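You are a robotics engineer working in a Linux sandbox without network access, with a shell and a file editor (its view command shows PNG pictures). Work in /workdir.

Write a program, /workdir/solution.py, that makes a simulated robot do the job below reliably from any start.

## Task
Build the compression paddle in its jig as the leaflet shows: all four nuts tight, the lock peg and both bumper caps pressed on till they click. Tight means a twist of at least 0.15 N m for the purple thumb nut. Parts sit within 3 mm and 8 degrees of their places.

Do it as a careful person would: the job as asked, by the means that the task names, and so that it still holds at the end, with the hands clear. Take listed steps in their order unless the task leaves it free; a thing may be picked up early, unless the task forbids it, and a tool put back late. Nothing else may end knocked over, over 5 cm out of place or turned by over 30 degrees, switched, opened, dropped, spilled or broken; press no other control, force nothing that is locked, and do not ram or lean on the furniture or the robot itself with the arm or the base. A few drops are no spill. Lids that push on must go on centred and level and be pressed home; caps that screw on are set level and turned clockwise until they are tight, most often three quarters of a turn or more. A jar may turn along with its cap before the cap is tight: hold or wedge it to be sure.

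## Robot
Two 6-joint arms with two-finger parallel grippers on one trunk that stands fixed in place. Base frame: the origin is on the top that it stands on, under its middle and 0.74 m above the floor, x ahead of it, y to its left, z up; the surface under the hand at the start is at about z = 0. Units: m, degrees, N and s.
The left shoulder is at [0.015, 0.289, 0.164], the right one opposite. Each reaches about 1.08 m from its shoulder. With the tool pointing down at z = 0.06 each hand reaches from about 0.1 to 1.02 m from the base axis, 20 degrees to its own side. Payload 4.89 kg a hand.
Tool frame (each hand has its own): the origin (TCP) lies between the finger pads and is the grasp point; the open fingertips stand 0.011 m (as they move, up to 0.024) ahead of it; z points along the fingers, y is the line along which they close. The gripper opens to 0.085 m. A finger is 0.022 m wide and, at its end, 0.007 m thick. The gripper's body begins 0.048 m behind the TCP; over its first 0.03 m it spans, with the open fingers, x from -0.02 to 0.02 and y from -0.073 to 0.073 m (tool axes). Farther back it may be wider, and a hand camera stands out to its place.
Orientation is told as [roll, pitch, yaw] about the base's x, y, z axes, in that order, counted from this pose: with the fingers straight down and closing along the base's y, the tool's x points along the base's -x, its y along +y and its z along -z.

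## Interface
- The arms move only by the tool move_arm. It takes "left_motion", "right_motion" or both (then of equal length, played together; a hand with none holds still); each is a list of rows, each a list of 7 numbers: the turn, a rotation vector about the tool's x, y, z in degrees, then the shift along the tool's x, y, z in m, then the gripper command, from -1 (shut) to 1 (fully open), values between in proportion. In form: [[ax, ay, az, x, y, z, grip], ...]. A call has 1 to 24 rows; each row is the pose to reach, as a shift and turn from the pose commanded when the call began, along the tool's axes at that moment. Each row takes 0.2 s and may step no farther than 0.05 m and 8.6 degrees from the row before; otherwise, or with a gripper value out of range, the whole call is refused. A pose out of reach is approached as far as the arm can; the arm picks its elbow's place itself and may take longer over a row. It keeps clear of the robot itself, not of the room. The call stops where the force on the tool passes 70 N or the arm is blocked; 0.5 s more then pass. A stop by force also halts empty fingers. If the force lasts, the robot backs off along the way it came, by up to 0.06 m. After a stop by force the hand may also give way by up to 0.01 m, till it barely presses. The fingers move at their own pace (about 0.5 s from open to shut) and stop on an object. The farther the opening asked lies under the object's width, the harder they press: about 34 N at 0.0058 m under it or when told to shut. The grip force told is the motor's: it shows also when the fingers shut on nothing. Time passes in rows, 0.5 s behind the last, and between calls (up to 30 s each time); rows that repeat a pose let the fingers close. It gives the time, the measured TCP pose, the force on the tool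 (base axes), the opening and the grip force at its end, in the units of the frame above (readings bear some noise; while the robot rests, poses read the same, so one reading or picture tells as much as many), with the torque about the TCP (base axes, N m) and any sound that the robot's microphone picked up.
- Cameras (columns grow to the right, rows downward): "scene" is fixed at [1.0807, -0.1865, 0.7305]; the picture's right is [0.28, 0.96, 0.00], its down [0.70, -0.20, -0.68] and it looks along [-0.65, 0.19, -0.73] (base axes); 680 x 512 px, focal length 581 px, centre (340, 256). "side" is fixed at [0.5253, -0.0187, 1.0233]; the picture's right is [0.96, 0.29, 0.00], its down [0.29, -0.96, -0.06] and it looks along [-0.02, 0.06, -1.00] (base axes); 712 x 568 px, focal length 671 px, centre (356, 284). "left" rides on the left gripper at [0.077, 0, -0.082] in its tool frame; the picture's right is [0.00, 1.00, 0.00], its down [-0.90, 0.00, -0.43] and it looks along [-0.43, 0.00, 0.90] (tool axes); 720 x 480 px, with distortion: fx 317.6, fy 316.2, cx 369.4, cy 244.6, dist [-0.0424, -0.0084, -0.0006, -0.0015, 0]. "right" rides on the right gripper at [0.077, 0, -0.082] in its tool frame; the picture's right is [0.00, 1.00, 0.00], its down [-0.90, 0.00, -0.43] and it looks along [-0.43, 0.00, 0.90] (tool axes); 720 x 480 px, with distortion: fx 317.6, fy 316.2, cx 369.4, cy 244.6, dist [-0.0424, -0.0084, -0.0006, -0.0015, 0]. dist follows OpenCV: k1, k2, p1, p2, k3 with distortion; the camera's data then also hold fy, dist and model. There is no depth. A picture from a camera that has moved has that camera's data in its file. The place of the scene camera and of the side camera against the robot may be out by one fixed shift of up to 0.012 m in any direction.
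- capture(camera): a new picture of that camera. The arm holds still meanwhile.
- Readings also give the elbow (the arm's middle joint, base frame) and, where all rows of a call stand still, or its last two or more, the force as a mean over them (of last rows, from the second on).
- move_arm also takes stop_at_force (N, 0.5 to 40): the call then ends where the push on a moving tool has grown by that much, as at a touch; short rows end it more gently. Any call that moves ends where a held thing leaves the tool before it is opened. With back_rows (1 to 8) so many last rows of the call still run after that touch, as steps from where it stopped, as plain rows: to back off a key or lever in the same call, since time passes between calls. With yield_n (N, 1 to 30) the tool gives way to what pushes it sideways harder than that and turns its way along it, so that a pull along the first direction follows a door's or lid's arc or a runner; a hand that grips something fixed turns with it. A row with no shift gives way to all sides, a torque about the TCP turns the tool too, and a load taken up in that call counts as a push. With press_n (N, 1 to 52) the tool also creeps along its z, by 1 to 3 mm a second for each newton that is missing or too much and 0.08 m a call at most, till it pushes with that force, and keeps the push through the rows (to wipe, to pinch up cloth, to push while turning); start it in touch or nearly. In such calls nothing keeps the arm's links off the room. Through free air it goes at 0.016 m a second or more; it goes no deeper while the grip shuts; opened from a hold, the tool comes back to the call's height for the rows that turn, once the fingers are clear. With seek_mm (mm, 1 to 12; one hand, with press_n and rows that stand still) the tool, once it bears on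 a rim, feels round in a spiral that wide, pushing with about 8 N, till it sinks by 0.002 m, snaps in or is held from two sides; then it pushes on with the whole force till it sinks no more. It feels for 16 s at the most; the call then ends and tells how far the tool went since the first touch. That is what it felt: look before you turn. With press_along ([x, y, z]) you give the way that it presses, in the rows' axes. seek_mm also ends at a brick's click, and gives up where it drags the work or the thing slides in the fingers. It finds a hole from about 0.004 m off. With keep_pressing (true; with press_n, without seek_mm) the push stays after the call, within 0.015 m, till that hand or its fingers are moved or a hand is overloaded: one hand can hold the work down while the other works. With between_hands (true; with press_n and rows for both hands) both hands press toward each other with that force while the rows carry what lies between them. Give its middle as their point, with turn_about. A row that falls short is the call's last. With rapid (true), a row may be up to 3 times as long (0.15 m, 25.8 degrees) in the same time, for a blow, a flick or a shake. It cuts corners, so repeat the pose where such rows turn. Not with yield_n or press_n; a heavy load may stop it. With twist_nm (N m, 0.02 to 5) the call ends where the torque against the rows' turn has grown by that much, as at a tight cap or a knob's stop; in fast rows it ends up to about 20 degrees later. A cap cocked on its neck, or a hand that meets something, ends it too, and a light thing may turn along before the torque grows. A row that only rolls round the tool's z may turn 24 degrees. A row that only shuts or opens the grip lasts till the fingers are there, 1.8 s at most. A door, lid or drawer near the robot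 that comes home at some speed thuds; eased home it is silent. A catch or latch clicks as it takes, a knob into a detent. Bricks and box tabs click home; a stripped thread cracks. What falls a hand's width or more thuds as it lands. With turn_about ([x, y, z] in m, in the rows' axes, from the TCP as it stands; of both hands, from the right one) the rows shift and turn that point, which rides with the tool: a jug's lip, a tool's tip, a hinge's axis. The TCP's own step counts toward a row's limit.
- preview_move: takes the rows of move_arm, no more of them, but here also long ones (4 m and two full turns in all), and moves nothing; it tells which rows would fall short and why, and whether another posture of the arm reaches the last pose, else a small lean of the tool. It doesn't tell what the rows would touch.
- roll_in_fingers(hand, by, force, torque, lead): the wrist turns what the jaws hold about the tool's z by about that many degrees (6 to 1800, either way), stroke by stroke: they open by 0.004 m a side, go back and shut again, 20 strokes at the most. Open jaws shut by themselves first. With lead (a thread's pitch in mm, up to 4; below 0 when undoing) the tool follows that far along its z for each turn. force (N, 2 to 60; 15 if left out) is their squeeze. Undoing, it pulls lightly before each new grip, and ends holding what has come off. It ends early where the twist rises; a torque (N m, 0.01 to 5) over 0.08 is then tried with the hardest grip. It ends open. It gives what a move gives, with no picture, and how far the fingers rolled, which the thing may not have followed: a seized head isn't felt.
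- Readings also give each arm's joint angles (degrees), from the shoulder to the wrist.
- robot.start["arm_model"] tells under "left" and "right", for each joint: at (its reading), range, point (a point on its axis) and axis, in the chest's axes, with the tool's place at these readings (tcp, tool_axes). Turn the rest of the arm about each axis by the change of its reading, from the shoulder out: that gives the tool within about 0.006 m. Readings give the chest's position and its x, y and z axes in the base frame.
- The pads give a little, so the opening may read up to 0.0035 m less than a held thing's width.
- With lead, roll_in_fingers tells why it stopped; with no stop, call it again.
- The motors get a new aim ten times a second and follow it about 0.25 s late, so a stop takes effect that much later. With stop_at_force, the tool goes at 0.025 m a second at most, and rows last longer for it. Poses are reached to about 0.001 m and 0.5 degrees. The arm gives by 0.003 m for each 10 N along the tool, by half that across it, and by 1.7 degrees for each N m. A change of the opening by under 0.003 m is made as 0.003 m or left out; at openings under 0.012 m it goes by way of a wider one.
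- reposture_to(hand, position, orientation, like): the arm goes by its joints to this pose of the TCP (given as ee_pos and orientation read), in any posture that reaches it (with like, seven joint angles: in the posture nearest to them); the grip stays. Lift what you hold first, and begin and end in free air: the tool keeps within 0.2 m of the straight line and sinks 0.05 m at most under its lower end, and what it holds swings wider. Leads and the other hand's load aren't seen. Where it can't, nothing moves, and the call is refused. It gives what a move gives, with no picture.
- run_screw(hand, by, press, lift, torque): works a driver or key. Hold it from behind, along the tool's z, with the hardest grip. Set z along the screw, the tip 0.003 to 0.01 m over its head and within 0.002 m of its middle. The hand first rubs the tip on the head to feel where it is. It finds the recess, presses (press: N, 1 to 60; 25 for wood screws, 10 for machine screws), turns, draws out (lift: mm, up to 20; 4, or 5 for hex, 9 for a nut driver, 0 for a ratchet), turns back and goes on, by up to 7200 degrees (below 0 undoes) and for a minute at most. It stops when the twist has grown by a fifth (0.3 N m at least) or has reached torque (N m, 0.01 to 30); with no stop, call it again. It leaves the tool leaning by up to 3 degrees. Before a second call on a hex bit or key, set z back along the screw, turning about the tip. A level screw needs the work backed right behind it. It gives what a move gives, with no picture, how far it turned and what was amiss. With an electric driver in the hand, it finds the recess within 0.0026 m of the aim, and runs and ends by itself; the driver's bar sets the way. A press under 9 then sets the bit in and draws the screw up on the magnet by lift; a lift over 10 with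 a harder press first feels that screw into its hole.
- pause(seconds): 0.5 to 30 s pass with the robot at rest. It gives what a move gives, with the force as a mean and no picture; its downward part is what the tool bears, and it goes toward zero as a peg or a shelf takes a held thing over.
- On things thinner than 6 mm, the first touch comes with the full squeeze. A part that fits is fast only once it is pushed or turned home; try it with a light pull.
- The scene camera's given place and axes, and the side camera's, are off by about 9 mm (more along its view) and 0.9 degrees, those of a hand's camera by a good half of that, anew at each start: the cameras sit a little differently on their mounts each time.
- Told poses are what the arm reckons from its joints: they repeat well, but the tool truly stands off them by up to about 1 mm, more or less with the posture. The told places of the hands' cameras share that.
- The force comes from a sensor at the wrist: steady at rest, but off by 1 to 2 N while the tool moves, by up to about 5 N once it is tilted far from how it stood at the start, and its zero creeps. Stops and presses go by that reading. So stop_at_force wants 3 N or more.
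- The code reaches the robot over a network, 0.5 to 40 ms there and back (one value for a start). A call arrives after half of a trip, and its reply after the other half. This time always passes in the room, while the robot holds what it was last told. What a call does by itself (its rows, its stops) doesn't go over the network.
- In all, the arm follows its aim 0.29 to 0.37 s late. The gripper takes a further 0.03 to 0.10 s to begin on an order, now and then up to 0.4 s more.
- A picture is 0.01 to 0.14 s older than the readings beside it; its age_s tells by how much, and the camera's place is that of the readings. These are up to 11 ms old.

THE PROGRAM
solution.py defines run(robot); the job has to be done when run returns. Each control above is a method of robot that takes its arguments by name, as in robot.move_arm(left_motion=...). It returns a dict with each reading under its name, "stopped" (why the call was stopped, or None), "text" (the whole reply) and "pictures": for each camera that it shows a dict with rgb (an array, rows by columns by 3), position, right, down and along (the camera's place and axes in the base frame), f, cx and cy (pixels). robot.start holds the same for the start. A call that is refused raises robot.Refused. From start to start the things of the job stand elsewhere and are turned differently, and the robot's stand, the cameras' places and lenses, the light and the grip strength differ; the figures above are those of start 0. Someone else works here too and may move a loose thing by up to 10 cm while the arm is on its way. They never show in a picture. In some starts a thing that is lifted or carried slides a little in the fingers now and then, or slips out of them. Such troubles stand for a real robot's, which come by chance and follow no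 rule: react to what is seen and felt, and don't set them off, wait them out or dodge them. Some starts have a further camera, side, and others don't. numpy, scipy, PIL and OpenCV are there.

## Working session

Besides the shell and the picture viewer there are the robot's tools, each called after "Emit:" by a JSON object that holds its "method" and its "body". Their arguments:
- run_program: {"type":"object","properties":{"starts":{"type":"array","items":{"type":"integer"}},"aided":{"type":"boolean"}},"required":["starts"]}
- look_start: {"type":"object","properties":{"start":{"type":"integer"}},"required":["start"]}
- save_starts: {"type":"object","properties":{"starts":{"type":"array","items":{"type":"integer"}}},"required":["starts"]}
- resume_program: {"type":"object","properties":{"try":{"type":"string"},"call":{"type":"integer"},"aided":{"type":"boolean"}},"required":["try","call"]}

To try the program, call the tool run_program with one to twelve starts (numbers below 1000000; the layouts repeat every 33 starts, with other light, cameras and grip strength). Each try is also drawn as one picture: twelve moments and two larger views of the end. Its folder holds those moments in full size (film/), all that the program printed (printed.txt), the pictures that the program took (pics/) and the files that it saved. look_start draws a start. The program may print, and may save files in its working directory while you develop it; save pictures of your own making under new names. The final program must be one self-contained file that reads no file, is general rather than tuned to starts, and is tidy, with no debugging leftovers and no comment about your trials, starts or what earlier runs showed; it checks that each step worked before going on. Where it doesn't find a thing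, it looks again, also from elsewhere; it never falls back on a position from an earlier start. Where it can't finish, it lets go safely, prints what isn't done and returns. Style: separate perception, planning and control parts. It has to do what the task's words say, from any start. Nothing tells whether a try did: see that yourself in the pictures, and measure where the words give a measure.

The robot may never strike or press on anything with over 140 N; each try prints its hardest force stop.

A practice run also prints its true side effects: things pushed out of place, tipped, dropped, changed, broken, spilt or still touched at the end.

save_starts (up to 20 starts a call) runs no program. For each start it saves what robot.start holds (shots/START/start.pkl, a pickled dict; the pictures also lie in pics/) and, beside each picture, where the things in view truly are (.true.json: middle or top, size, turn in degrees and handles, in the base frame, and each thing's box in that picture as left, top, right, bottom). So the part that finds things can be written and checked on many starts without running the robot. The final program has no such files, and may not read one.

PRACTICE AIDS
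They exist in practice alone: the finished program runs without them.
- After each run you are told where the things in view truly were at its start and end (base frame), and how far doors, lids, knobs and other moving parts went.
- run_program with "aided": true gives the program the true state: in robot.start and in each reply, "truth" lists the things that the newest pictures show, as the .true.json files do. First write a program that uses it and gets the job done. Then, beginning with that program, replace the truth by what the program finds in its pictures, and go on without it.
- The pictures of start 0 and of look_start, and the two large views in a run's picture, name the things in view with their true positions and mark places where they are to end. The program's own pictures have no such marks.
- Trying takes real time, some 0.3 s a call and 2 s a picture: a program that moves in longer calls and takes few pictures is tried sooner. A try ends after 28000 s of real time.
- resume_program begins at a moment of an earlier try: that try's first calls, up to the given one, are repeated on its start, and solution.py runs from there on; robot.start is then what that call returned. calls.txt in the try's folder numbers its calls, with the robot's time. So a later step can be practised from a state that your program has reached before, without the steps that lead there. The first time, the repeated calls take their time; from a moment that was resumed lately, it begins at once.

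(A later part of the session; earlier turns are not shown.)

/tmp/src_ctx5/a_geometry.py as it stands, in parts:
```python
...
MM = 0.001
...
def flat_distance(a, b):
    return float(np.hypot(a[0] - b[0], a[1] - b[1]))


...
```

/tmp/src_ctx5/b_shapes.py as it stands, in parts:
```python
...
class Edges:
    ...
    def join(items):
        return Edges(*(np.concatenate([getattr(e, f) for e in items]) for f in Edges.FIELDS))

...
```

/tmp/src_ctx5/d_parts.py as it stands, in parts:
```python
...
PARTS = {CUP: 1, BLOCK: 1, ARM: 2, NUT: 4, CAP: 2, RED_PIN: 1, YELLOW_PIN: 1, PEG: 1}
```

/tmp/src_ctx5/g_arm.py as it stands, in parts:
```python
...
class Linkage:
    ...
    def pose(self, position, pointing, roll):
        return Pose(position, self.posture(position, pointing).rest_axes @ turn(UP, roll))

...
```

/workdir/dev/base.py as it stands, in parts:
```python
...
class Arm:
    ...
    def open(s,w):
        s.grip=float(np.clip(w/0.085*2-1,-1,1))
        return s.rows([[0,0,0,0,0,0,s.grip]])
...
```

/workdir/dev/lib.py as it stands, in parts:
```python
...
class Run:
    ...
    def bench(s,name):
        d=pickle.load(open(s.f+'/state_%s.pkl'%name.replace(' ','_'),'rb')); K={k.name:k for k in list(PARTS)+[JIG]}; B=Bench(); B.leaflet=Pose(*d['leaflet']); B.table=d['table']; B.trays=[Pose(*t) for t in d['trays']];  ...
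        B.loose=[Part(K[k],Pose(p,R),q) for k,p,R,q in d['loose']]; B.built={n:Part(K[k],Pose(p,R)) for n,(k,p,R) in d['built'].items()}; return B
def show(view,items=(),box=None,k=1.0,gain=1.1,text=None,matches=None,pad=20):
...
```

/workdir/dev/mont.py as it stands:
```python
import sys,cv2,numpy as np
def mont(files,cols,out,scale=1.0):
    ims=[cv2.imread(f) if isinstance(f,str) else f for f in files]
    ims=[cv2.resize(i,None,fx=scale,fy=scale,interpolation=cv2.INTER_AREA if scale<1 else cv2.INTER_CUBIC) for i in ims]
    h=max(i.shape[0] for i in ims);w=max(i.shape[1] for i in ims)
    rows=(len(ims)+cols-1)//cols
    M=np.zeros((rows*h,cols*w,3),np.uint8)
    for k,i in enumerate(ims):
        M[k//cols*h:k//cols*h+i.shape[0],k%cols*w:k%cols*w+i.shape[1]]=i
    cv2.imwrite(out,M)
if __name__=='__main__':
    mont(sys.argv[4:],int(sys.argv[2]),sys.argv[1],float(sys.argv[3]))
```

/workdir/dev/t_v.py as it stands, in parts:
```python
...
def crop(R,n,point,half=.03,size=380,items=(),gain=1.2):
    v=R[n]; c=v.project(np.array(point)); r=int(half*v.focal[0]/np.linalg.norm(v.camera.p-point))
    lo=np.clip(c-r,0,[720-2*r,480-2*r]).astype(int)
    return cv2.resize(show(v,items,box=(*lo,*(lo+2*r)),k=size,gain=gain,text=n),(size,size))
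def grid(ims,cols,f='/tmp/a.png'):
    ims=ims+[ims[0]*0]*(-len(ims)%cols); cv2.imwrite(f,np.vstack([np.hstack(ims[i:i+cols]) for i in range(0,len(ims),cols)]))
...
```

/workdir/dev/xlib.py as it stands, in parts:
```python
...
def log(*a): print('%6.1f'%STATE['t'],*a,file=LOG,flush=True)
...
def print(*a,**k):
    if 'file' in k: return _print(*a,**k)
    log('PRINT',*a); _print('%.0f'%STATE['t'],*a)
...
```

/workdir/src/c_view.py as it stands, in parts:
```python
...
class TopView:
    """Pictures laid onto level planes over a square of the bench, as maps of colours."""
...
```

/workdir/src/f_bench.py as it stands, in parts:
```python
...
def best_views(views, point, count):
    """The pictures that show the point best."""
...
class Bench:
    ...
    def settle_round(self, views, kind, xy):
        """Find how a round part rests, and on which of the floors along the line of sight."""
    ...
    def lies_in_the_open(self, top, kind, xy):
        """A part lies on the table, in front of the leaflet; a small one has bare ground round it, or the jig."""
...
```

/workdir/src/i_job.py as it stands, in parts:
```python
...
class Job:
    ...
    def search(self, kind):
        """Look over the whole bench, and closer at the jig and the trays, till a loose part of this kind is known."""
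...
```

```bash
cd /workdir; cp -r src /tmp/src_run22; for s in 8 10; do echo == $s; awk '/STEP left cap/{p=1} p' runs/022_start$s/log.txt | grep -v "look \|recognised\|sharpen\|~ left" | cut -c1-150 | head -42; done
```

```text
== 8
1169.2 STEP left cap loose 3 call 286
1175.7  pick cap [652.2 -96.   11. ] t0 q0.79 | true-est [0.8 0. ] z0.0 tilt 0 yaw225 tilt0 h3.0 s0.0 open29 tip0 roll104
1183.1  held w15.2 g19
1185.6   jig share 0.98 n61 in tool [ 1.1  0.2 -0.4] tilt 0
1185.6   refit left arm d [ 0.1  0.1 -0. ] -0.0 deg share 0.96 n401  true-est [ 0.5 -1. ] z0.0 tilt 0
1189.6   lowered, off goal [-0.2 -0.6  4.9] F [ 1.  -1.3 -0.1]
1191.8   jig share 1.00 n62 in tool [ 1.1  0.9 -0.7] tilt 1
1191.8   refit left arm d [ 0.1 -0.  -0. ] -0.0 deg share 0.95 n443  true-est [ 1.5 -0.9] z0.0 tilt 0
1195.1   lowered, off goal [-0.2 -0.1  5.2] F [ 1.1 -1.7  0.7]
1197.3   jig share 1.00 n61 in tool [ 1.   1.2 -0.2] tilt 1
1197.3   refit left arm d [-0. -0. -0.] 0.0 deg share 0.97 n445  true-est [ 1.5 -0.9] z0.0 tilt 0
1200.7   lowered, off goal [ 0.5 -0.3  5.6] F [ 1.3 -1.3  0.9]
1201.7 PRINT left cap: the part does not go in
1201.7  set_down at [496.8  62.8   0. ] tilt 0
1208.4   lowered, off goal [-0.1  0.5 -0.2] F [ 0.8 -1.3  1.3]
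1217.6  pick cap [497.   64.2   7. ] t0 q0.92 | true-est [ 1.  -0.2] z0.0 tilt 0 yaw225 tilt0 h3.0 s0.0 open29 tip0 roll110
1224.9  held w15.2 g18
1227.7   jig share 1.00 n61 in tool [ 0.3  0.4 -0.5] tilt 0
1227.7   refit left arm d [-0.   0.1 -0. ] -0.0 deg share 0.85 n350  true-est [ 1.5 -1. ] z0.0 tilt 0
1231.1   lowered, off goal [-0.  -0.9  3.9] F [ 1.2 -2.  -1.1]
1233.3   jig share 1.00 n62 in tool [ 0.6  0.8 -0.1] tilt 0
1233.3   refit left arm d [ 0. -0. -0.] 0.0 deg share 0.85 n398  true-est [ 1.5 -1. ] z0.0 tilt 0
1236.8   lowered, off goal [0.2 0.  5.1] F [ 1.8 -1.8  0. ]
1239.0   jig share 0.98 n62 in tool [ 0.7  0.5 -0.6] tilt 0
1239.0   refit left arm d [-0. -0. -0.] -0.0 deg share 0.94 n438  true-est [ 1.5 -0.9] z0.0 tilt 0
1242.4   lowered, off goal [ 0.  -0.2  5.2] F [ 2.3 -1.3  1. ]
1243.5 PRINT left cap: the part does not go in
1243.5  set_down at [484.8  74.8   0. ] tilt 0
1250.2   lowered, off goal [-0.1  0.2 -0.5] F [ 1.9 -0.1  1. ]
1263.6  pick cap [484.5  75.    7. ] t0 q0.95 | true-est [1.5 0. ] z0.0 tilt 0 yaw225 tilt0 h3.0 s0.0 open29 tip0 roll110
1271.0  held w15.2 g19
1273.7   jig share 1.00 n61 in tool [ 0.4  0.8 -0.1] tilt 1
1273.7   refit left arm d [-0.  0. -0.] -0.0 deg share 0.96 n395  true-est [ 1.5 -1. ] z0.0 tilt 0
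1277.0   lowered, off goal [ 0.5 -0.4  4.8] F [ 0.9 -0.9  0.8]
1279.2   jig share 1.00 n62 in tool [ 0.4  1.  -0. ] tilt 0
1279.2   refit left arm d [ 0.1 -0.  -0. ] 0.0 deg share 0.94 n434  true-est [ 1.5 -1. ] z0.0 tilt 0
1282.6   lowered, off goal [ 0.2 -0.6  4.8] F [ 0.9 -1.9  1. ]
1284.8   jig share 1.00 n62 in tool [0.1 0.8 0.2] tilt 0
1284.8   refit left arm d [ 0. -0. -0.] -0.0 deg share 0.96 n447  true-est [ 1.5 -0.9] z0.0 tilt 0
1287.9   lowered, off goal [0.  1.5 6.3] F [ 1.4 -0.7  1. ]
1289.0 PRINT left cap: the part does not go in
1289.0  set_down at [484.8  74.8   0. ] tilt 0
== 10
1129.2 STEP left cap loose 4 call 280
1136.0  pick cap [510.3  26.5   7. ] t0 q0.96 | true-est [-0.3  0.5] z-0.0 tilt 0 yaw60 tilt0 h3.0 s0.0 open29 tip0 roll-88
1144.0  held w15.2 g23
1147.1   jig share 0.97 n97 in tool [-0.6  0.1 -1. ] tilt 0
1147.1   refit left arm d [ 0. -0. -0.] -0.0 deg share 0.97 n408  true-est [-0.1  0.4] z0.0 tilt 0
1150.6   lowered, off goal [ 0.2 -0.3  4.4] F [-0.9  0.   0.4]
1152.8   jig share 0.97 n96 in tool [-0.7  0.  -0.8] tilt 0
1152.8   refit left arm d [ 0. -0. -0.] -0.0 deg share 0.96 n406  true-est [-0.1  0.4] z0.0 tilt 0
1156.4   lowered, off goal [-0.6 -0.4  3.6] F [-0.9 -0.1 -0.6]
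1158.5   jig share 0.98 n97 in tool [-0.1  0.2 -0.7] tilt 0
1158.5   refit left arm d [ 0. -0. -0.] 0.0 deg share 0.96 n406  true-est [-0.1  0.5] z0.0 tilt 0
1162.0   lowered, off goal [0.5 0.2 5.2] F [-1.9  0.1  0.3]
1163.0 PRINT left cap: the part does not go in
1163.0  set_down at [497.3  -8.3   0. ] tilt 0
1170.2   lowered, off goal [ 0.1  0.  -1.1] F [-0.3 -0.1  0.5]
1179.5  pick cap [497.6  -8.1   7. ] t0 q0.96 | true-est [0.4 0.1] z-0.0 tilt 0 yaw60 tilt0 h3.0 s0.0 open29 tip0 roll-92
1187.1  held w15.2 g22
1189.9   jig share 0.99 n101 in tool [-0.9  0.   0.1] tilt 0
1189.9   refit left arm d [ 0.1 -0.  -0. ] -0.0 deg share 0.96 n408  true-est [-0.2  0.5] z0.0 tilt 0
1193.2   lowered, off goal [ 0.4 -0.5  5.5] F [-0.7 -0.4  0.7]
1195.4   jig share 0.99 n100 in tool [ 0. -0.  0.] tilt 0
1195.4   refit left arm d [ 0. -0. -0.] -0.0 deg share 0.96 n411  true-est [-0.2  0.5] z0.0 tilt 0
1198.7   lowered, off goal [-0.4  0.1  5.5] F [-0.7 -0.5  1.2]
1200.9   jig share 1.00 n101 in tool [-0.7  0.3 -0.3] tilt 0
1200.9   refit left arm d [-0.1  0.  -0. ] 0.0 deg share 0.98 n420  true-est [-0.1  0.5] z0.0 tilt 0
1204.2   lowered, off goal [0.7 0.1 5.8] F [-0.7 -0.5  0.4]
1205.3 PRINT left cap: the part does not go in
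1205.3  set_down at [497.3  -8.3   0. ] tilt 0
1212.0   lowered, off goal [-0.   0.3  0.1] F [-0.6 -0.7  0.2]
1219.1  pick cap [ 745.5 -252.5    7. ] t0 q0.81 | true-est [0.5 0.5] z-0.0 tilt 0 yaw330 tilt-15 h3.0 s0.0 open29 tip0 roll-7
1227.7  held w15.2 g20
1227.7  set_down at [ 593.3 -176.3    4. ] tilt 0
1234.2   lowered, off goal [ 0.2  0.1 -0.5] F [ 1.1 -0.1  0. ]
1243.5  pick cap [ 593.3 -176.3   11. ] t0 q0.61 | true-est [0.7 0.3] z-0.0 tilt 0 yaw330 tilt0 h3.0 s0.0 open29 tip0 roll-9
1250.9  held w15.2 g22
1253.2   jig share 1.00 n102 in tool [-0.3 -0.2  0.8] tilt 0
1253.2   refit left arm d [-0.1 -0.1 -0. ] 0.0 deg share 0.97 n440  true-est [0.  0.6] z0.0 tilt 0
1256.6   lowered, off goal [-0.1 -0.1  5.3] F [-0.6 -0.4  0.5]
1258.8   jig share 1.00 n102 in tool [-0.3  0.6  0.8] tilt 0
1258.8   refit left arm d [-0.1 -0.  -0. ] 0.0 deg share 0.96 n437  true-est [0.1 0.6] z0.0 tilt 0
1262.2   lowered, off goal [ 0.  -0.4  5. ] F [-0.8 -0.2 -0.6]
1264.3   jig share 1.00 n103 in tool [-0.9  0.3  0.4] tilt 0
```

```bash
cd /workdir; cat > dev/stat.py <<'E'
import re,sys,glob,collections
D=collections.defaultdict(list)
for f in sorted(glob.glob('/workdir/runs/%s_start*/log.txt'%sys.argv[1])):
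    s=f.split('start')[1].split('/')[0]; step=None; ins=False; tool=''
    for l in open(f):
        if m:=re.search(r'STEP (.*) loose',l): step=m[1].split()[-1] if 'nut' not in m[1] else 'nut'
        if re.search(r'look \d+ insert',l): ins=True
        if m:=re.search(r'in tool \[(.*)\] tilt (\d+)',l): tool=[float(x) for x in m[1].split()]+[int(m[2])]
        if ins and (m:=re.search(r'off goal \[(.*)\] F',l)):
            z=float(m[1].split()[2]); D[step].append((s,z,tool)); ins=False
for k,v in D.items():
    ok=[z for s,z,t in v if abs(z)<2.5]; print(k,len(v),'ok',len(ok),'range',min(ok),max(ok))
    print('   bad',' '.join('%s:%.1f'%(s,z)+('' if k=='cap' else str(t)) for s,z,t in v if abs(z)>=2.5))
E
mv dev/stat.py dev/t_stat.py; python3 dev/t_stat.py 022; grep -h "REFIT FAILED\|JIG MOVED\|heard: [^s]" runs/022_*/log.txt | cut -c1-170; grep -c "NONE" runs/022_*/log.txt | tr '\n' ' '; grep -h "clicks 1" runs/022_*/log.txt | awk '{print $3}' | tr '\n' ' '; echo; grep -h "calibrated" runs/022_*/log.txt | cut -c1-80
```

```text
cup 15 ok 12 range -0.5 0.8
   bad 2:10.5[0.0, 0.8, 3.3, 0] 2:10.5[0.2, 0.2, 3.2, 0] 2:10.3[0.0, 0.2, 2.2, 0]
block 17 ok 12 range -0.1 1.0
   bad 17:6.6[0.3, -0.4, -0.9, 0] 19:6.9[-0.2, -0.1, -0.2, 0] 2:3.7[-0.5, 0.6, 3.2, 0] 2:3.9[-0.7, -0.2, 3.8, 0] 2:3.7[-0.6, -0.2, 3.5, 0]
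arm 30 ok 24 range -0.6 1.0
   bad 12:2.9[-0.3, -0.1, 3.5, 0] 12:4.2[-0.2, -0.4, 3.8, 0] 12:4.1[-0.2, -0.3, 4.9, 1] 2:2.6[0.1, 0.2, 2.9, 0] 2:2.9[0.1, 0.6, 2.1, 0] 2:2.7[0.4, 1.0, 2.6, 0]
nut 51 ok 48 range -1.8 0.9
   bad 16:-3.1[-0.2, 0.1, -3.0, 0] 16:5.8[-0.4, 0.1, -2.1, 2] 16:-2.7[-0.7, -0.1, -1.2, 6]
pin 25 ok 24 range -0.5 0.5
   bad 12:9.5[0.2, 0.2, -0.2, 180]
peg 12 ok 12 range -1.7 0.4
   bad 
cap 103 ok 24 range -0.2 1.0
   bad 10:4.4 10:3.6 10:5.2 10:5.5 10:5.5 10:5.8 10:5.3 10:5.0 10:5.4 10:5.3 10:5.9 10:5.6 10:5.0 10:5.2 10:4.9 10:4.5 10:5.3 10:5.6 10:6.8 10:5.5 10:5.4 10:4.8 10:4.9 14:5.2 14:6.5 15:4.8 16:4.5 16:5.0 16:5.2 16:3.2 16:4.5 16:2.8 17:5.6 17:4.6 17:5.7 17:5.2 19:4.7 19:5.4 19:5.7 2:4.8 2:5.2 2:5.3 2:5.2 2:5.1 2:5.1 3:5.4 3:5.5 3:5.1 6:3.7 6:4.1 6:4.1 6:5.1 6:5.3 8:4.9 8:5.2 8:5.6 8:3.9 8:5.1 8:5.2 8:4.8 8:4.8 8:6.3 8:6.0 8:5.4 8:7.1 8:4.8 8:4.8 8:4.8 8:5.7 8:5.9 8:6.9 8:5.3 8:5.3 8:5.0 8:5.0 8:5.6 8:5.6 8:5.2 8:4.5
 573.7   REFIT FAILED right nut on the block d [0.3 0.9 0. ] 0.0 deg share 0.49 n153  true-est [0.2 1.1] z0.0 tilt 0
runs/022_start10/log.txt:0 runs/022_start11/log.txt:1 runs/022_start12/log.txt:0 runs/022_start14/log.txt:0 runs/022_start15/log.txt:2 runs/022_start16/log.txt:0 runs/022_start17/log.txt:1 runs/022_start19/log.txt:2 runs/022_start2/log.txt:3 runs/022_start3/log.txt:2 runs/022_start6/log.txt:1 runs/022_start8/log.txt:0 15 20 20 25 25 30 25 25 20 30 20 30 30 20 25 20 30 20 30 25 25 15 25 30 25 20 20 20 15 25 25 30 25 20 30 20 
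  39.8 calibrated share 0.96 n2812 views 12 mount [-1.2  3.3 -0.4]
  40.3 calibrated share 0.97 n2875 views 12 mount [-5.4  0.4 -0.1]
  38.7 calibrated share 0.98 n2948 views 12 mount [ 3.2 -2.5 -2.1]
  39.2 calibrated share 0.95 n2809 views 12 mount [-2.3  6.9 -0.5]
  40.0 calibrated share 0.96 n2809 views 12 mount [-5.7 -3.1 15.1]
  41.7 calibrated share 0.96 n2909 views 12 mount [ 0.9 -2.6 -3.1]
  39.5 calibrated share 0.96 n2853 views 12 mount [0.8 5.2 3.7]
  39.5 calibrated share 0.96 n2836 views 12 mount [-5.2  6.7  6.9]
  41.3 calibrated share 0.95 n2864 views 12 mount [  4.6   2.5 -11. ]
  39.7 calibrated share 0.96 n2915 views 12 mount [-0.7 -1.7  7.4]
  40.0 calibrated share 0.96 n2903 views 12 mount [-3.8 -0.6  8.1]
  42.1 calibrated share 0.96 n2942 views 12 mount [ 5.1 -3.5 -5.1]
```

```bash
cd /workdir; awk '/STEP right nut on the block/{p=1} /STEP left nut on the cup/{p=0} p' runs/022_start16/log.txt | cut -c1-170 | head -40; echo; awk '/STEP right arm/{p=1} /STEP left nut on the block/{p=0} p' runs/022_start12/log.txt | grep -v "look \|sharpen\|refit" | cut -c1-190; awk '/STEP yellow pin/{p=1} /STEP red/{p=0} p' runs/022_start12/log.txt | grep -v "look \|sharpen\|refit" | cut -c1-190
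```

```text
 394.4 STEP right nut on the block loose 9 call 119
 398.5   look 37 fetch/close_in/look_at
 398.5   recognised nut [296.4 216.8  11. ] t0 q0.75 | true-est [-0.4  0.2] z-0.0 tilt 0
 402.8   look 38 fetch/close_in
 402.8   recognised nut [296.3 217.1  11. ] t0 q0.77 | true-est [-0.3 -0.1] z-0.0 tilt 0
 402.8   sharpen True d [ 0.  -0.1  0. ] share 0.76 n240
 402.8  pick nut [296.4 216.9  11. ] t0 q0.77 | true-est [-0.4  0.1] z-0.0 tilt 0 yaw195 tilt0 h3.0 s0.0 open36 tip0 roll150
 412.4  held w22.4 g18
 414.9   look 39 insert
 414.9   jig share 0.97 n88 in tool [-0.2  0.1 -3. ] tilt 0
 414.9   refit block d [-0.  -0.1 -0. ] -0.1 deg share 1.00 n586  true-est [0.2 0.1] z0.0 tilt 0
 418.4    ~ left [270.3  16.2  79.6] F [0.5 1.  0.8] M [-13.   4.   1.] w22.0 g17 stopped in row 6 (left hand): TOUCH
 418.4   lowered, off goal [ 0.   0.1 -3.1] F [0.5 1.  0.8]
 420.6   look 40 insert
 420.6   jig share 0.96 n87 in tool [-0.4  0.1 -2.1] tilt 2
 420.6   refit block d [-0.1  0.1 -0. ] -0.0 deg share 0.78 n458  true-est [-1.8  1. ] z0.0 tilt 4
 422.1    ~ left [270.5  15.9  88.5] F [ 0.4 -0.4  1.4] M [7. 9. 2.] w22.0 g17 stopped in row 4 (left hand): TOUCH
 422.1   lowered, off goal [ 0.3 -0.4  5.8] F [ 0.4 -0.4  1.4]
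 424.3   look 41 insert
 424.3   jig share 0.85 n84 in tool [-0.7 -0.1 -1.2] tilt 6
 424.3   refit block d [ 0.1  0.1 -0. ] 0.1 deg share 0.73 n428  true-est [-2.8  2.9] z0.0 tilt 4
 427.8   lowered, off goal [-0.2  0.  -2.7] F [0.2 1.1 2.8]
 428.9 PRINT right nut on the block: the part does not go in
 428.9  set_down at [209.5 -33.8   0. ] tilt 0
 437.6   lowered, off goal [ 0.3 -0.1 -2. ] F [-0.6  1.7  5.8]
 444.4   look 42 fetch/close_in/look_at
 444.4   recognised nut [209. -34.   7.] t0 q0.72 | true-est [ 0. -0.] z-0.0 tilt 0
 448.5   look 43 fetch/close_in
 448.5   recognised nut [208.9 -34.1   7. ] t0 q0.48 | true-est [0.1 0.1] z-0.0 tilt 0
 448.5   sharpen True d [0.1 0.1 0. ] share 0.72 n227
 448.5  pick nut [208.9 -34.    7. ] t0 q0.48 | true-est [0.1 0. ] z-0.0 tilt 0 yaw195 tilt0 h3.0 s0.0 open36 tip0 roll109
 456.8  held w22.0 g18
 459.6   look 44 insert
 459.6   jig share 0.99 n72 in tool [ 0.7 -0.4 -1.2] tilt 1
 459.6   refit block d [-0. -0. -0.] 0.0 deg share 0.72 n421  true-est [-1.8  2. ] z0.0 tilt 4
 463.0    ~ left [270.   16.4  80.9] F [0.6 0.9 0.7] M [-16.   2.   4.] w22.0 g18 stopped in row 6 (left hand): TOUCH
 463.0   lowered, off goal [-0.2  0.1 -1.8] F [0.6 0.9 0.7]
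 512.4    ~ left [270.8  16.5  78.3] F [ 1.5  0.7 -0.1] M [-10.  19.   1.] w34.0 g0 fingers rolled: 720.0 strokes: 5
 563.2    ~ left [270.7  16.4  76.5] F [1.3 0.4 0.6] M [-6. 20.  2.] w34.0 g0 fingers rolled: 720.0 strokes: 5
 613.8    ~ left [270.2  17.   74.3] F [0.5 0.8 1. ] M [-12.   8.   2.] w34.0 g0 fingers rolled: 720.0 strokes: 5

 158.8 STEP right arm loose 11 call 79
 161.4   recognised side arm [ 560.3 -186.9   10. ] t0 q0.95 | true-est [-0.3 -0.1] z0.0 tilt 0
 166.2   recognised side arm [ 560.1 -187.1   10. ] t0 q0.95 | true-est [-0.1  0.1] z0.0 tilt 0
 166.2  pick side arm [ 560.2 -187.    10. ] t0 q0.95 | true-est [-0.2 -0. ] z0.0 tilt 0 yaw-46 tilt0 h2.5 s0.0 open30 tip0 roll6
 175.3  held w18.0 g30
 179.6   jig share 0.98 n130 in tool [-0.3 -0.1  3.5] tilt 0
 184.4    ~ left [ 280.4 -107.7   67.4] F [-0.4 -0.3  0.9] M [  0. -10.   1.] w18.0 g30 stopped in row 13 (left hand): TOUCH
 184.4   lowered, off goal [-0.  -0.6  2.9] F [-0.4 -0.3  0.9]
 186.6   jig share 0.98 n130 in tool [-0.2 -0.4  3.8] tilt 0
 191.3    ~ left [ 280.2 -107.6   68.7] F [-0.2  0.5  0.5] M [-6. -5.  0.] w18.0 g30 stopped in row 13 (left hand): TOUCH
 191.3   lowered, off goal [-0.2 -0.5  4.2] F [-0.2  0.5  0.5]
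 193.5   jig share 0.98 n130 in tool [-0.2 -0.3  4.9] tilt 1
 198.2    ~ left [ 280.4 -107.2   68.6] F [-0.2  0.   1.7] M [ 1. -6. -1.] w18.0 g30 stopped in row 13 (left hand): TOUCH
 198.2   lowered, off goal [-0.  -0.1  4.1] F [-0.2  0.   1.7]
 199.3 PRINT right arm: the part does not go in
 199.3  set_down at [ 502.2 -198.6    4. ] tilt 0
 207.3    ~ left [ 502.1 -197.6   34.5] F [-0.5  0.6  0.7] M [-5. -9.  3.] w18.0 g30 stopped in row 4 (left hand): TOUCH
 207.3   lowered, off goal [-0.1  1.   4. ] F [-0.5  0.6  0.7]
 213.0   recognised side arm [ 502.2 -197.5   10. ] t0 q0.95 | true-est [-0.2 -0.5] z0.0 tilt 0
 217.9   recognised side arm [ 502.3 -197.7   10. ] t0 q0.96 | true-est [-0.3 -0.3] z-0.0 tilt 0
 217.9  pick side arm [ 502.3 -197.6   10. ] t0 q0.96 | true-est [-0.3 -0.4] z0.0 tilt 0 yaw14 tilt0 h2.5 s0.0 open30 tip0 roll-58
 227.5    ~ left [ 502.8 -197.6   90.8] F [-0.6  0.5 -1.1] M [-7. -8. -1.] w10.8 g0 stopped in row 5 (left hand): the held thing left the tool; the commanded pose is now the measured one
 227.5 PRINT right arm: the part left the fingers
 241.5   recognised side arm [ 503.1 -200.9   10. ] t0 q0.94 | true-est [-0.1 -0.1] z0.0 tilt 0
 246.2   recognised side arm [ 503.  -200.9   10. ] t0 q0.94 | true-est [-0.  -0.1] z0.0 tilt 0
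 246.2  pick side arm [ 503.1 -200.9   10. ] t0 q0.94 | true-est [-0.1 -0.1] z0.0 tilt 0 yaw11 tilt0 h2.5 s0.0 open30 tip0 roll-56
 255.9  held w18.0 g45
 260.3   jig share 0.97 n128 in tool [ 0.3 -0.2 -0. ] tilt 0
 265.5    ~ left [ 280.4 -107.2   64.2] F [-0.2  0.1  0.9] M [ 0. -2.  0.] w18.0 g45 stopped in row 15 (left hand): TOUCH
 265.5   lowered, off goal [-0.  -0.1 -0.3] F [-0.2  0.1  0.9]
 272.6   jig share 0.99 n400 
1106.0 STEP yellow pin loose 5 call 248
1109.5   recognised yellow pin [437.5  33.2  12. ] t0 q0.97 | true-est [0.5 0.8] z0.0 tilt 0
1113.4   recognised yellow pin [437.5  33.4  12. ] t0 q0.97 | true-est [0.5 0.6] z0.0 tilt 0
1113.4  pick yellow pin [437.5  33.3  12. ] t0 q0.97 | true-est [0.5 0.7] z0.0 tilt 0 yaw15 tilt0 h14.0 s0.0 open24 tip0 roll-46
1122.0    ~ left [437.1  33.7  98.1] F [ 0.2 -0.4 -0.5] M [ 6.  3. -1.] w5.5 g0 stopped in row 5 (left hand): the held thing left the tool; the commanded pose is now the measured one
1122.0 PRINT yellow pin: the part left the fingers
1131.7   recognised yellow pin [463.    2.5   6. ] t90 q0.77 | true-est [-0.   0.5] z-1.0 tilt 90
1135.8   recognised yellow pin [462.4   2.9   6. ] t90 q0.77 | true-est [0.6 0.1] z-1.0 tilt 90
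1135.8  pick yellow pin [462.7   2.6   6. ] t90 q0.77 | true-est [0.3 0.4] z-1.0 tilt 90 yaw-51 tilt-30 h1.5 s-5.5 open24 tip89 roll21
1144.0  held w12.0 g29
1144.0  set_down at [466.2   5.4   0. ] tilt 0
1151.6    ~ left [480.3 -12.   24.4] F [ 0.5 -0.6  1.7] M [ 3.  5. -2.] w11.5 g29 stopped in row 6 (left hand): TOUCH
1151.6   lowered, off goal [ 0.4 -0.4  0.4] F [ 0.5 -0.6  1.7]
1158.4   recognised yellow pin [466.    4.9  12. ] t0 q0.97 | true-est [0.  0.1] z0.0 tilt 180
1162.1   recognised yellow pin [465.9   5.4  12. ] t0 q0.94 | true-est [ 0.1 -0.4] z0.0 tilt 180
1162.1  pick yellow pin [466.   5.  12.] t0 q0.94 | true-est [-0. -0.] z0.0 tilt 180 yaw315 tilt0 h14.0 s0.0 open24 tip0 roll13
1169.9  held w12.0 g22
1175.4   jig share 0.97 n102 in tool [ 0.2  0.2 -0.2] tilt 180
1178.6    ~ left [ 342.7 -143.1   74.5] F [-0.4  0.4  0. ] M [-1. -1. -1.] w12.0 g22 stopped in row 6 (left hand): TOUCH
1178.6   lowered, off goal [ 0.5 -0.4  9.5] F [-0.4  0.4  0. ]
1180.8   jig share 0.99 n104 in tool [ 0.2 -0.2 -0.5] tilt 180
1185.8    ~ left [ 341.8 -142.5   64.8] F [-0.3 -0.1  0.9] M [-1. -7.  0.] w12.0 g23 stopped in row 11 (left hand): TOUCH
1185.8   lowered, off goal [-0.5  0.3 -0.2] F [-0.3 -0.1  0.9]
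1192.8   jig share 0.99 n363 
```

```bash
cd /workdir; awk '/STEP left nut on the cup/{p=1} /STEP right nut on the cup/{p=0} p' runs/022_start17/log.txt | cut -c1-170 | head -16; grep -h "NONE" runs/022_*/log.txt | cut -c1-130; grep "pick\|lowered\|refit" runs/022_start8/log.txt | grep "true-est" | awk -F'true-est' '{print $2}' | cut -c1-12 | tr '\n' ' ' | cut -c1-900
```

```text
 573.4 STEP left nut on the cup loose 8 call 144
 577.2   look 43 fetch/close_in/look_at
 577.2   recognised nut [143.6 146.3  11. ] t0 q0.78 | true-est [-0.6 -0.3] z-0.0 tilt 0
 581.0   look 44 fetch/close_in
 581.0   recognised nut [143.  146.1  11. ] t0 q0.77 | true-est [ 0.  -0.1] z-0.0 tilt 0
 581.0   sharpen True d [0.4 0.2 0. ] share 0.75 n234
 581.0  pick nut [143.4 146.2  11. ] t0 q0.77 | true-est [-0.4 -0.2] z-0.0 tilt 0 yaw210 tilt0 h3.0 s0.0 open36 tip0 roll105
 587.2 PRINT left nut on the cup: the fingers missed the part
 590.5   look 45 recover/look_round/look_at
 595.5   look 46 recover/look_round/look_at
 600.1   look 47 fetch/close_in/look_at
 600.1   recognised nut [228.4 212.3  11. ] t0 q0.59 | true-est [-0.4 -0.3] z-0.0 tilt 0
 604.1   look 48 fetch/close_in
 604.1   recognised nut [228.6 212.2  11. ] t0 q0.77 | true-est [-0.6 -0.2] z-0.0 tilt 0
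 604.1   sharpen True d [-0.1  0.1  0. ] share 0.76 n240
 604.1  pick nut [228.5 212.2  11. ] t0 q0.77 | true-est [-0.5 -0.2] z-0.0 tilt 0 yaw0 tilt0 h3.0 s0.0 open36 tip0 roll-21
 129.3   recognised NONE for side arm [ 498.4 -191.1   10. ] t0 q0.52 | true-est [ 18.6 -17.9] z-0.0 tilt 0
1107.3   recognised NONE for lock peg [196.6 148.3  19.6] t4 q1.00 | true-est [0.4 0.7] z0.0 tilt 0
1118.5   recognised NONE for lock peg [323.4 271.1   8.9] t94 q0.64 | true-est [-126.4 -122.1] z4.0 tilt 0
1092.8   recognised NONE for lock peg [233.9 171.9  19. ] t0 q0.84 | true-est [0.1 0.1] z-0.0 tilt 0
1041.3   recognised NONE for lock peg [212.2 218.2  12.9] t94 q0.93 | true-est [-0.2 -0.2] z-3.0 tilt 94
1170.4   recognised NONE for cap [ 581.8 -164.5   11. ] t0 q1.00 | true-est [0.2 0.5] z0.0 tilt 0
  60.9   recognised NONE for cup [120.4  66.7  18. ] t0 q0.58 | true-est [60.6  6.3] z-0.0 tilt 0
 276.5   recognised NONE for side arm [ 532.3 -168.2   10. ] t0 q0.42 | true-est [ 21.7 -22.8] z-0.0 tilt 0
1284.2   recognised NONE for lock peg [161.  135.6  19. ] t0 q1.00 | true-est [-0.   0.4] z0.0 tilt 0
 195.0   recognised NONE for nut [296.5 146.4  11. ] t0 q0.71 | true-est [-48.5 -48.4] z-0.0 tilt 0
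1022.3   recognised NONE for lock peg [375.6 218.9   8.9] t94 q0.65 | true-est [-173.6   27.1] z1.0 tilt 94
1114.7   recognised NONE for lock peg [226.4 166.   19. ] t0 q0.80 | true-est [0.6 1. ] z-0.0 tilt 0
 [ 0.7 -0.6]  [ 1.1 -0.5]  [ 0.2 -0.3]  [ 0.6 -0.2]  [ 1.2 -0.8]  [ 0.2 -0.3]  [ 1.1 -0.5]  [ 1.2 -0.4]  [ 1.1 -0.5]  [ 0.1 -0.4]  [ 0.1 -0.4]  [ 0.9 -0.6]  [ 0.9 -1.1]  [ 1.  -0.3]  [ 0.9 -0.6]  [-0.  -0.5]  [ 0.3 -1. ]  [ 0.9 -0.7]  [ 0.8 -1.3]  [ 0.6 -0.9]  [ 1.1 -0.7]  [ 0.9 -0.6]  [ 1.3 -1.3]  [ 0.3 -0.6]  [ 0.3 -0.7]  [ 0.4 -0.3]  [ 0.7 -0.2]  [ 1.3 -0.7]  [ 0.4 -0.4]  [ 1.3 -0.9]  [ 1.2 -0.7]  [ 0.8 -0.7]  [ 1.2 -0.8]  [ 0.9 -0.6]  [ 1.1 -0.5]  [ 0.7 -0.3]  [ 1.2 -0.8]  [ 0.5 -1.7]  [ 0.9 -0.4]  [ 1.  -0.3]  [ 0.5 -0.3]  [ 0.8 -0.7]  [ 0.8 -0.7]  [ 1.1 -0.8]  [ 0.6 -1.6]  [ 0.9 -0.6]  [ 0.5 -0.8]  [ 1.3 -0.6]  [0.7 0.1] z  [ 0.7 -0.4]  [ 1.2 -0.8]  [ 0.6 -0.9]  [ 0.8 -1. ]  [ 0.7 -0.9]  [ 0.4 -0.8]  [0.7 0. ] z  [ 1.2 -0.8]  [ 1.1 -0.1]  [ 0.5 -1. ]  [ 1.1 -0.7]  [ 0.7 -1. ]  [ 0.7 -0.7]  [0.8 0.1] z  [ 0.4 -0.4]  [-0.2  0.7]  [1.3 0.3] z  [ 0.7 -1. ]  [ 0.9 -1.1]  [ 0.5 -1.1]  [ 
```

```bash
cd /workdir; for f in runs/022_*/log.txt; do echo -n "$(echo $f | sed 's/.*start//;s/\/.*//'): "; awk '/ pick nut/{n=1} /held/&&n{printf "%s/%s ",$3,$4; n=0; m=1} /in tool/&&m{match($0,/in tool \[[^]]*\]/); printf "%s  ", substr($0,RSTART+8,RLENGTH-8); m=0}' $f; echo; done; sed -n '/^1[4-5][0-9] /p' runs/022_start17/calls.txt | head -12; cd dev; cat t_v.py; python3 - <<'E'
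from lib import *
R=Run('022_start16'); R2=Run('022_start17')
ims=[show(R[n],box=(200,180,540,480),k=1.3,text='16:%d'%n) for n in (35,39,40)]+[show(R2[n],box=(200,100,540,400),k=1.3,text='17:%d'%n) for n in (43,44,45)]
cv2.imwrite('/tmp/a.png',np.vstack([np.hstack(ims[:3]),np.hstack(ims[3:])]))
E
```

```text
10: w23.6/g32 [0.2 0.2 0.5]  w23.6/g31 [-0.3  0.2  0.2]  w23.2/g27 [ 0.   0.3 -0.8]  w23.2/g24 w23.2/g24 [ 0.5  0.9 -0.5]  
11: w23.2/g22 [-0.5  0.1 -0.1]  w23.2/g22 [-0.5 -0.4 -0.1]  w24.0/g29 [-0.5  0.4 -0.2]  w23.5/g28 w23.5/g29 [ 0.1 -0.3 -0.2]  
12: w23.3/g35 [-0.2  0.3  0.5]  w23.3/g35 [-0.1 -0.1  0.4]  w24.0/g44 w24.0/g44 [-0.6 -0.4 -0.6]  w24.0/g44 w24.0/g44 [ 0.6 -0.1 -0.2]  
14: w23.5/g34 [ 0.4  0.5 -0.2]  w22.4/g22 [-0.1  0.  -0.7]  w22.4/g22 [-0.2 -0.2 -0.2]  w22.4/g23 w22.0/g22 [-0.4 -0.2 -0.7]  
15: w23.2/g38 [0.2 0.1 0.2]  w22.9/g38 [-0.1  0.1  0.9]  w22.3/g30 w22.0/g30 [ 0.3 -0.1 -0.4]  w23.9/g38 w23.9/g38 [-0.1  0.6  0.6]  
16: w23.2/g24 [0.7 0.1 0. ]  w22.4/g18 [-0.2  0.1 -3. ]  w22.0/g18 [ 0.7 -0.4 -1.2]  w23.2/g24 w23.2/g23 [-0.1 -0.4  0.4]  w23.2/g21 w23.2/g24 [ 0.7 -0.4 -0.2]  
17: w22.8/g22 [-0.   0.6  0.3]  w23.9/g26 [-0.   0.4  0.2]  w23.2/g22 [ 0.7 -0.1  0.2]  w22.8/g22 [-0.3 -0.3 -0.3]  
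19: w23.2/g18 [ 0.6 -0.4 -0.3]  w24.0/g19 [ 0.7 -0.3  0.1]  w22.4/g18 [-0.2 -0.6  0.7]  w23.2/g18 w23.2/g18 [ 0.3 -0.6  0.2]  
2: w23.1/g18 [ 0.3  0.6 -0.1]  w24.0/g23 [0.2 0.5 0.6]  w24.0/g23 w24.0/g22 [ 0.2  0.9 -1. ]  w23.1/g16 w23.1/g17 [-0.5  0.6 -0. ]  
3: w23.3/g23 [ 0.6 -0.6  0.8]  w23.3/g23 [ 0.2  0.1 -0.2]  w22.8/g20 [-0.5 -0.2 -0. ]  w23.3/g21 w23.3/g20 [ 0.4 -0.5 -0. ]  
6: w23.5/g24 [-0.4 -0.1  0.7]  w23.5/g24 [ 1.6 -0.2  1.2]  w22.5/g18 [0.1 0.7 0.7]  w23.9/g24 w23.9/g24 [-0.6  1.1 -0.3]  
8: w22.0/g20 [-0.6  0.9  0.3]  w23.2/g23 [ 0.9 -0.4  0.1]  w22.4/g20 w22.0/g20 [-0.9  0.4  0.3]  w23.6/g26 w23.2/g24 [1.1 0.6 1.1]  
140 569.0 s move_arm
141 570.5 s move_arm
142 570.5 s capture
143 573.4 s move_arm
144 573.4 s capture
145 577.2 s move_arm
146 577.2 s capture
147 581.0 s move_arm
148 581.1 s capture
149 583.0 s move_arm
150 586.2 s move_arm
151 587.2 s move_arm
from lib import *
def crop(R,n,point,half=.03,size=380,items=(),gain=1.2):
    v=R[n]; c=v.project(np.array(point)); r=int(half*v.focal[0]/np.linalg.norm(v.camera.p-point))
    lo=np.clip(c-r,0,[720-2*r,480-2*r]).astype(int)
    return cv2.resize(show(v,items,box=(*lo,*(lo+2*r)),k=size,gain=gain,text=n),(size,size))
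def grid(ims,cols,f='/tmp/a.png'):
    ims=ims+[ims[0]*0]*(-len(ims)%cols); cv2.imwrite(f,np.vstack([np.hstack(ims[i:i+cols]) for i in range(0,len(ims),cols)]))
if __name__=='__main__':
    R=Run('014_start0')
    grid([crop(R,75,(.624,-.004,.006)),crop(R,76,(.624,-.004,.006)),crop(R,78,(.543,.024,.012)),crop(R,79,(.543,.024,.012)),crop(R,88,(.34,-.017,.04),.05),crop(R,89,(.34,-.017,.04),.05),crop(R,69,(.68,-.129,.016)),crop(R,70,(.68,-.129,.016))],4)
```

View /tmp/a.png

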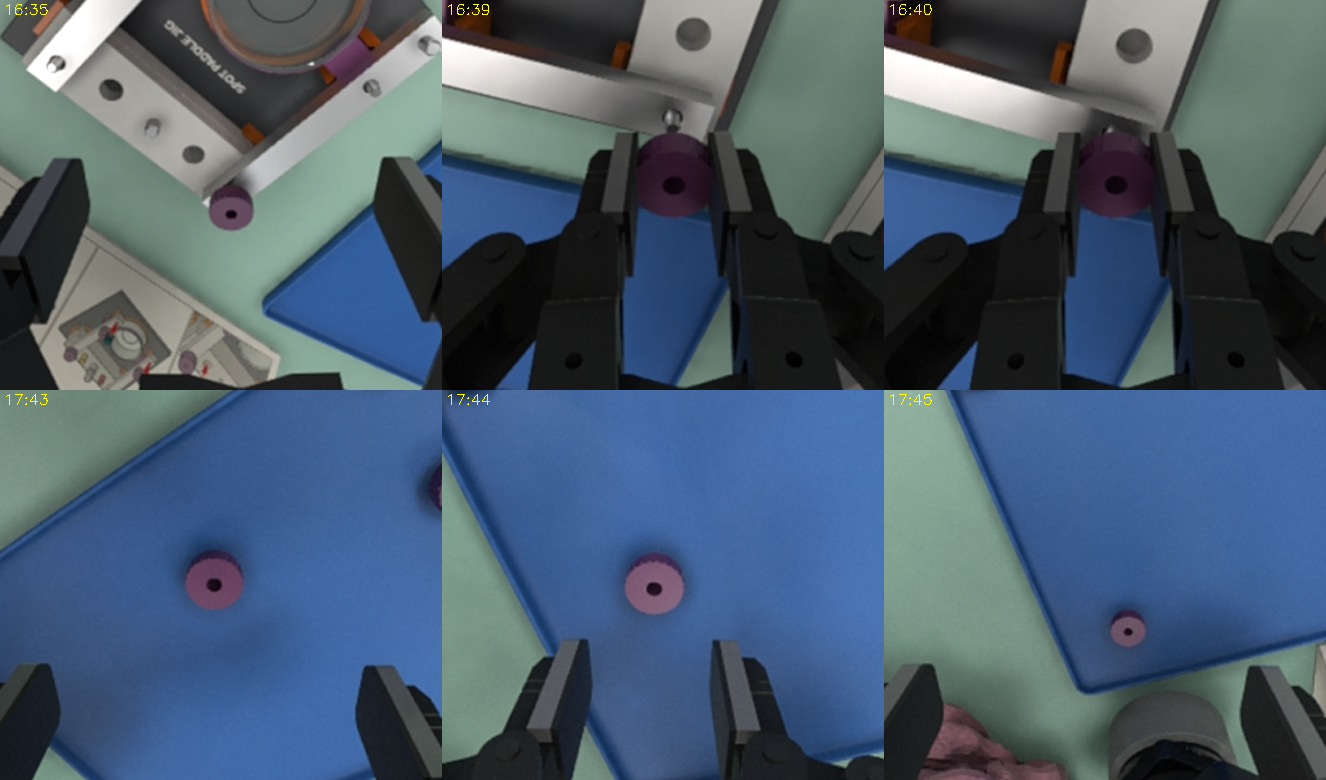

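```bash
cd /workdir/dev; cat > t_none.py <<'E'
from t_v import *
import re
ims=[]
for f in sorted(glob.glob('/workdir/runs/%s_start*/log.txt'%sys.argv[1])):
    run=f.split('/')[-2]; R=None
    for l in open(f):
        if m:=re.search(r'STEP (.*) loose',l): step=m[1]
        if m:=re.search(r'look (\d+) (\S*)',l): n=int(m[1]); who=m[2]
        if m:=re.search(r'NONE for (lock peg|cap|nut|red pin|yellow pin) \[(.*?)\]',l):
            R=R or Run(run); B=R.bench(step); v=R[n]; c=np.array(m[2].split(),float)/1000; kind={k.name:k for k in PARTS}[m[1]]
            B.loose=[p for p in B.loose if p.kind is not kind]
            top=TopView([v],c,.12,1.5*MM,B.screens); out=[]
            for score,xy,yaw in top.search(kind.pattern,2*MM,24):
                if flat_distance(xy,c)<.025:
                    best=best_views([v],np.r_[xy,kind.height],2); fit=B.settle_round([v],kind,xy)
                    out.append('score %.2f shown %s open %s share %.2f tilt %.0f'%(score,bool(best),B.lies_in_the_open(top,kind,xy),fit.share,fit.pose.tilt))
            print(run,n,who,m[1],out); ims.append(crop(R,n,c,.04,300))
grid(ims,4)
E
python3 t_none.py 022
```

```text
022_start15 70 fetch/close_in/look_at lock peg ['score 1.00 shown True open True share 0.56 tilt 180']
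022_start15 73 fetch/close_in/look_at lock peg ['score 0.29 shown True open True share 0.17 tilt 94']
022_start17 72 fetch/close_in lock peg ['score 1.00 shown True open True share 0.59 tilt 180']
022_start19 68 fetch/close_in lock peg ['score 1.00 shown True open True share 0.58 tilt 94']
022_start19 80 fetch/close_in/look_at cap ['score 0.98 shown True open True share 0.48 tilt 0']
022_start2 89 fetch/close_in/look_at lock peg ['score 1.00 shown True open True share 0.56 tilt 180']
022_start3 33 fetch/close_in nut []
022_start3 66 fetch/close_in/look_at lock peg ['score 0.29 shown True open True share 0.18 tilt 94']
022_start6 69 fetch/close_in lock peg ['score 1.00 shown True open True share 0.58 tilt 180']
```

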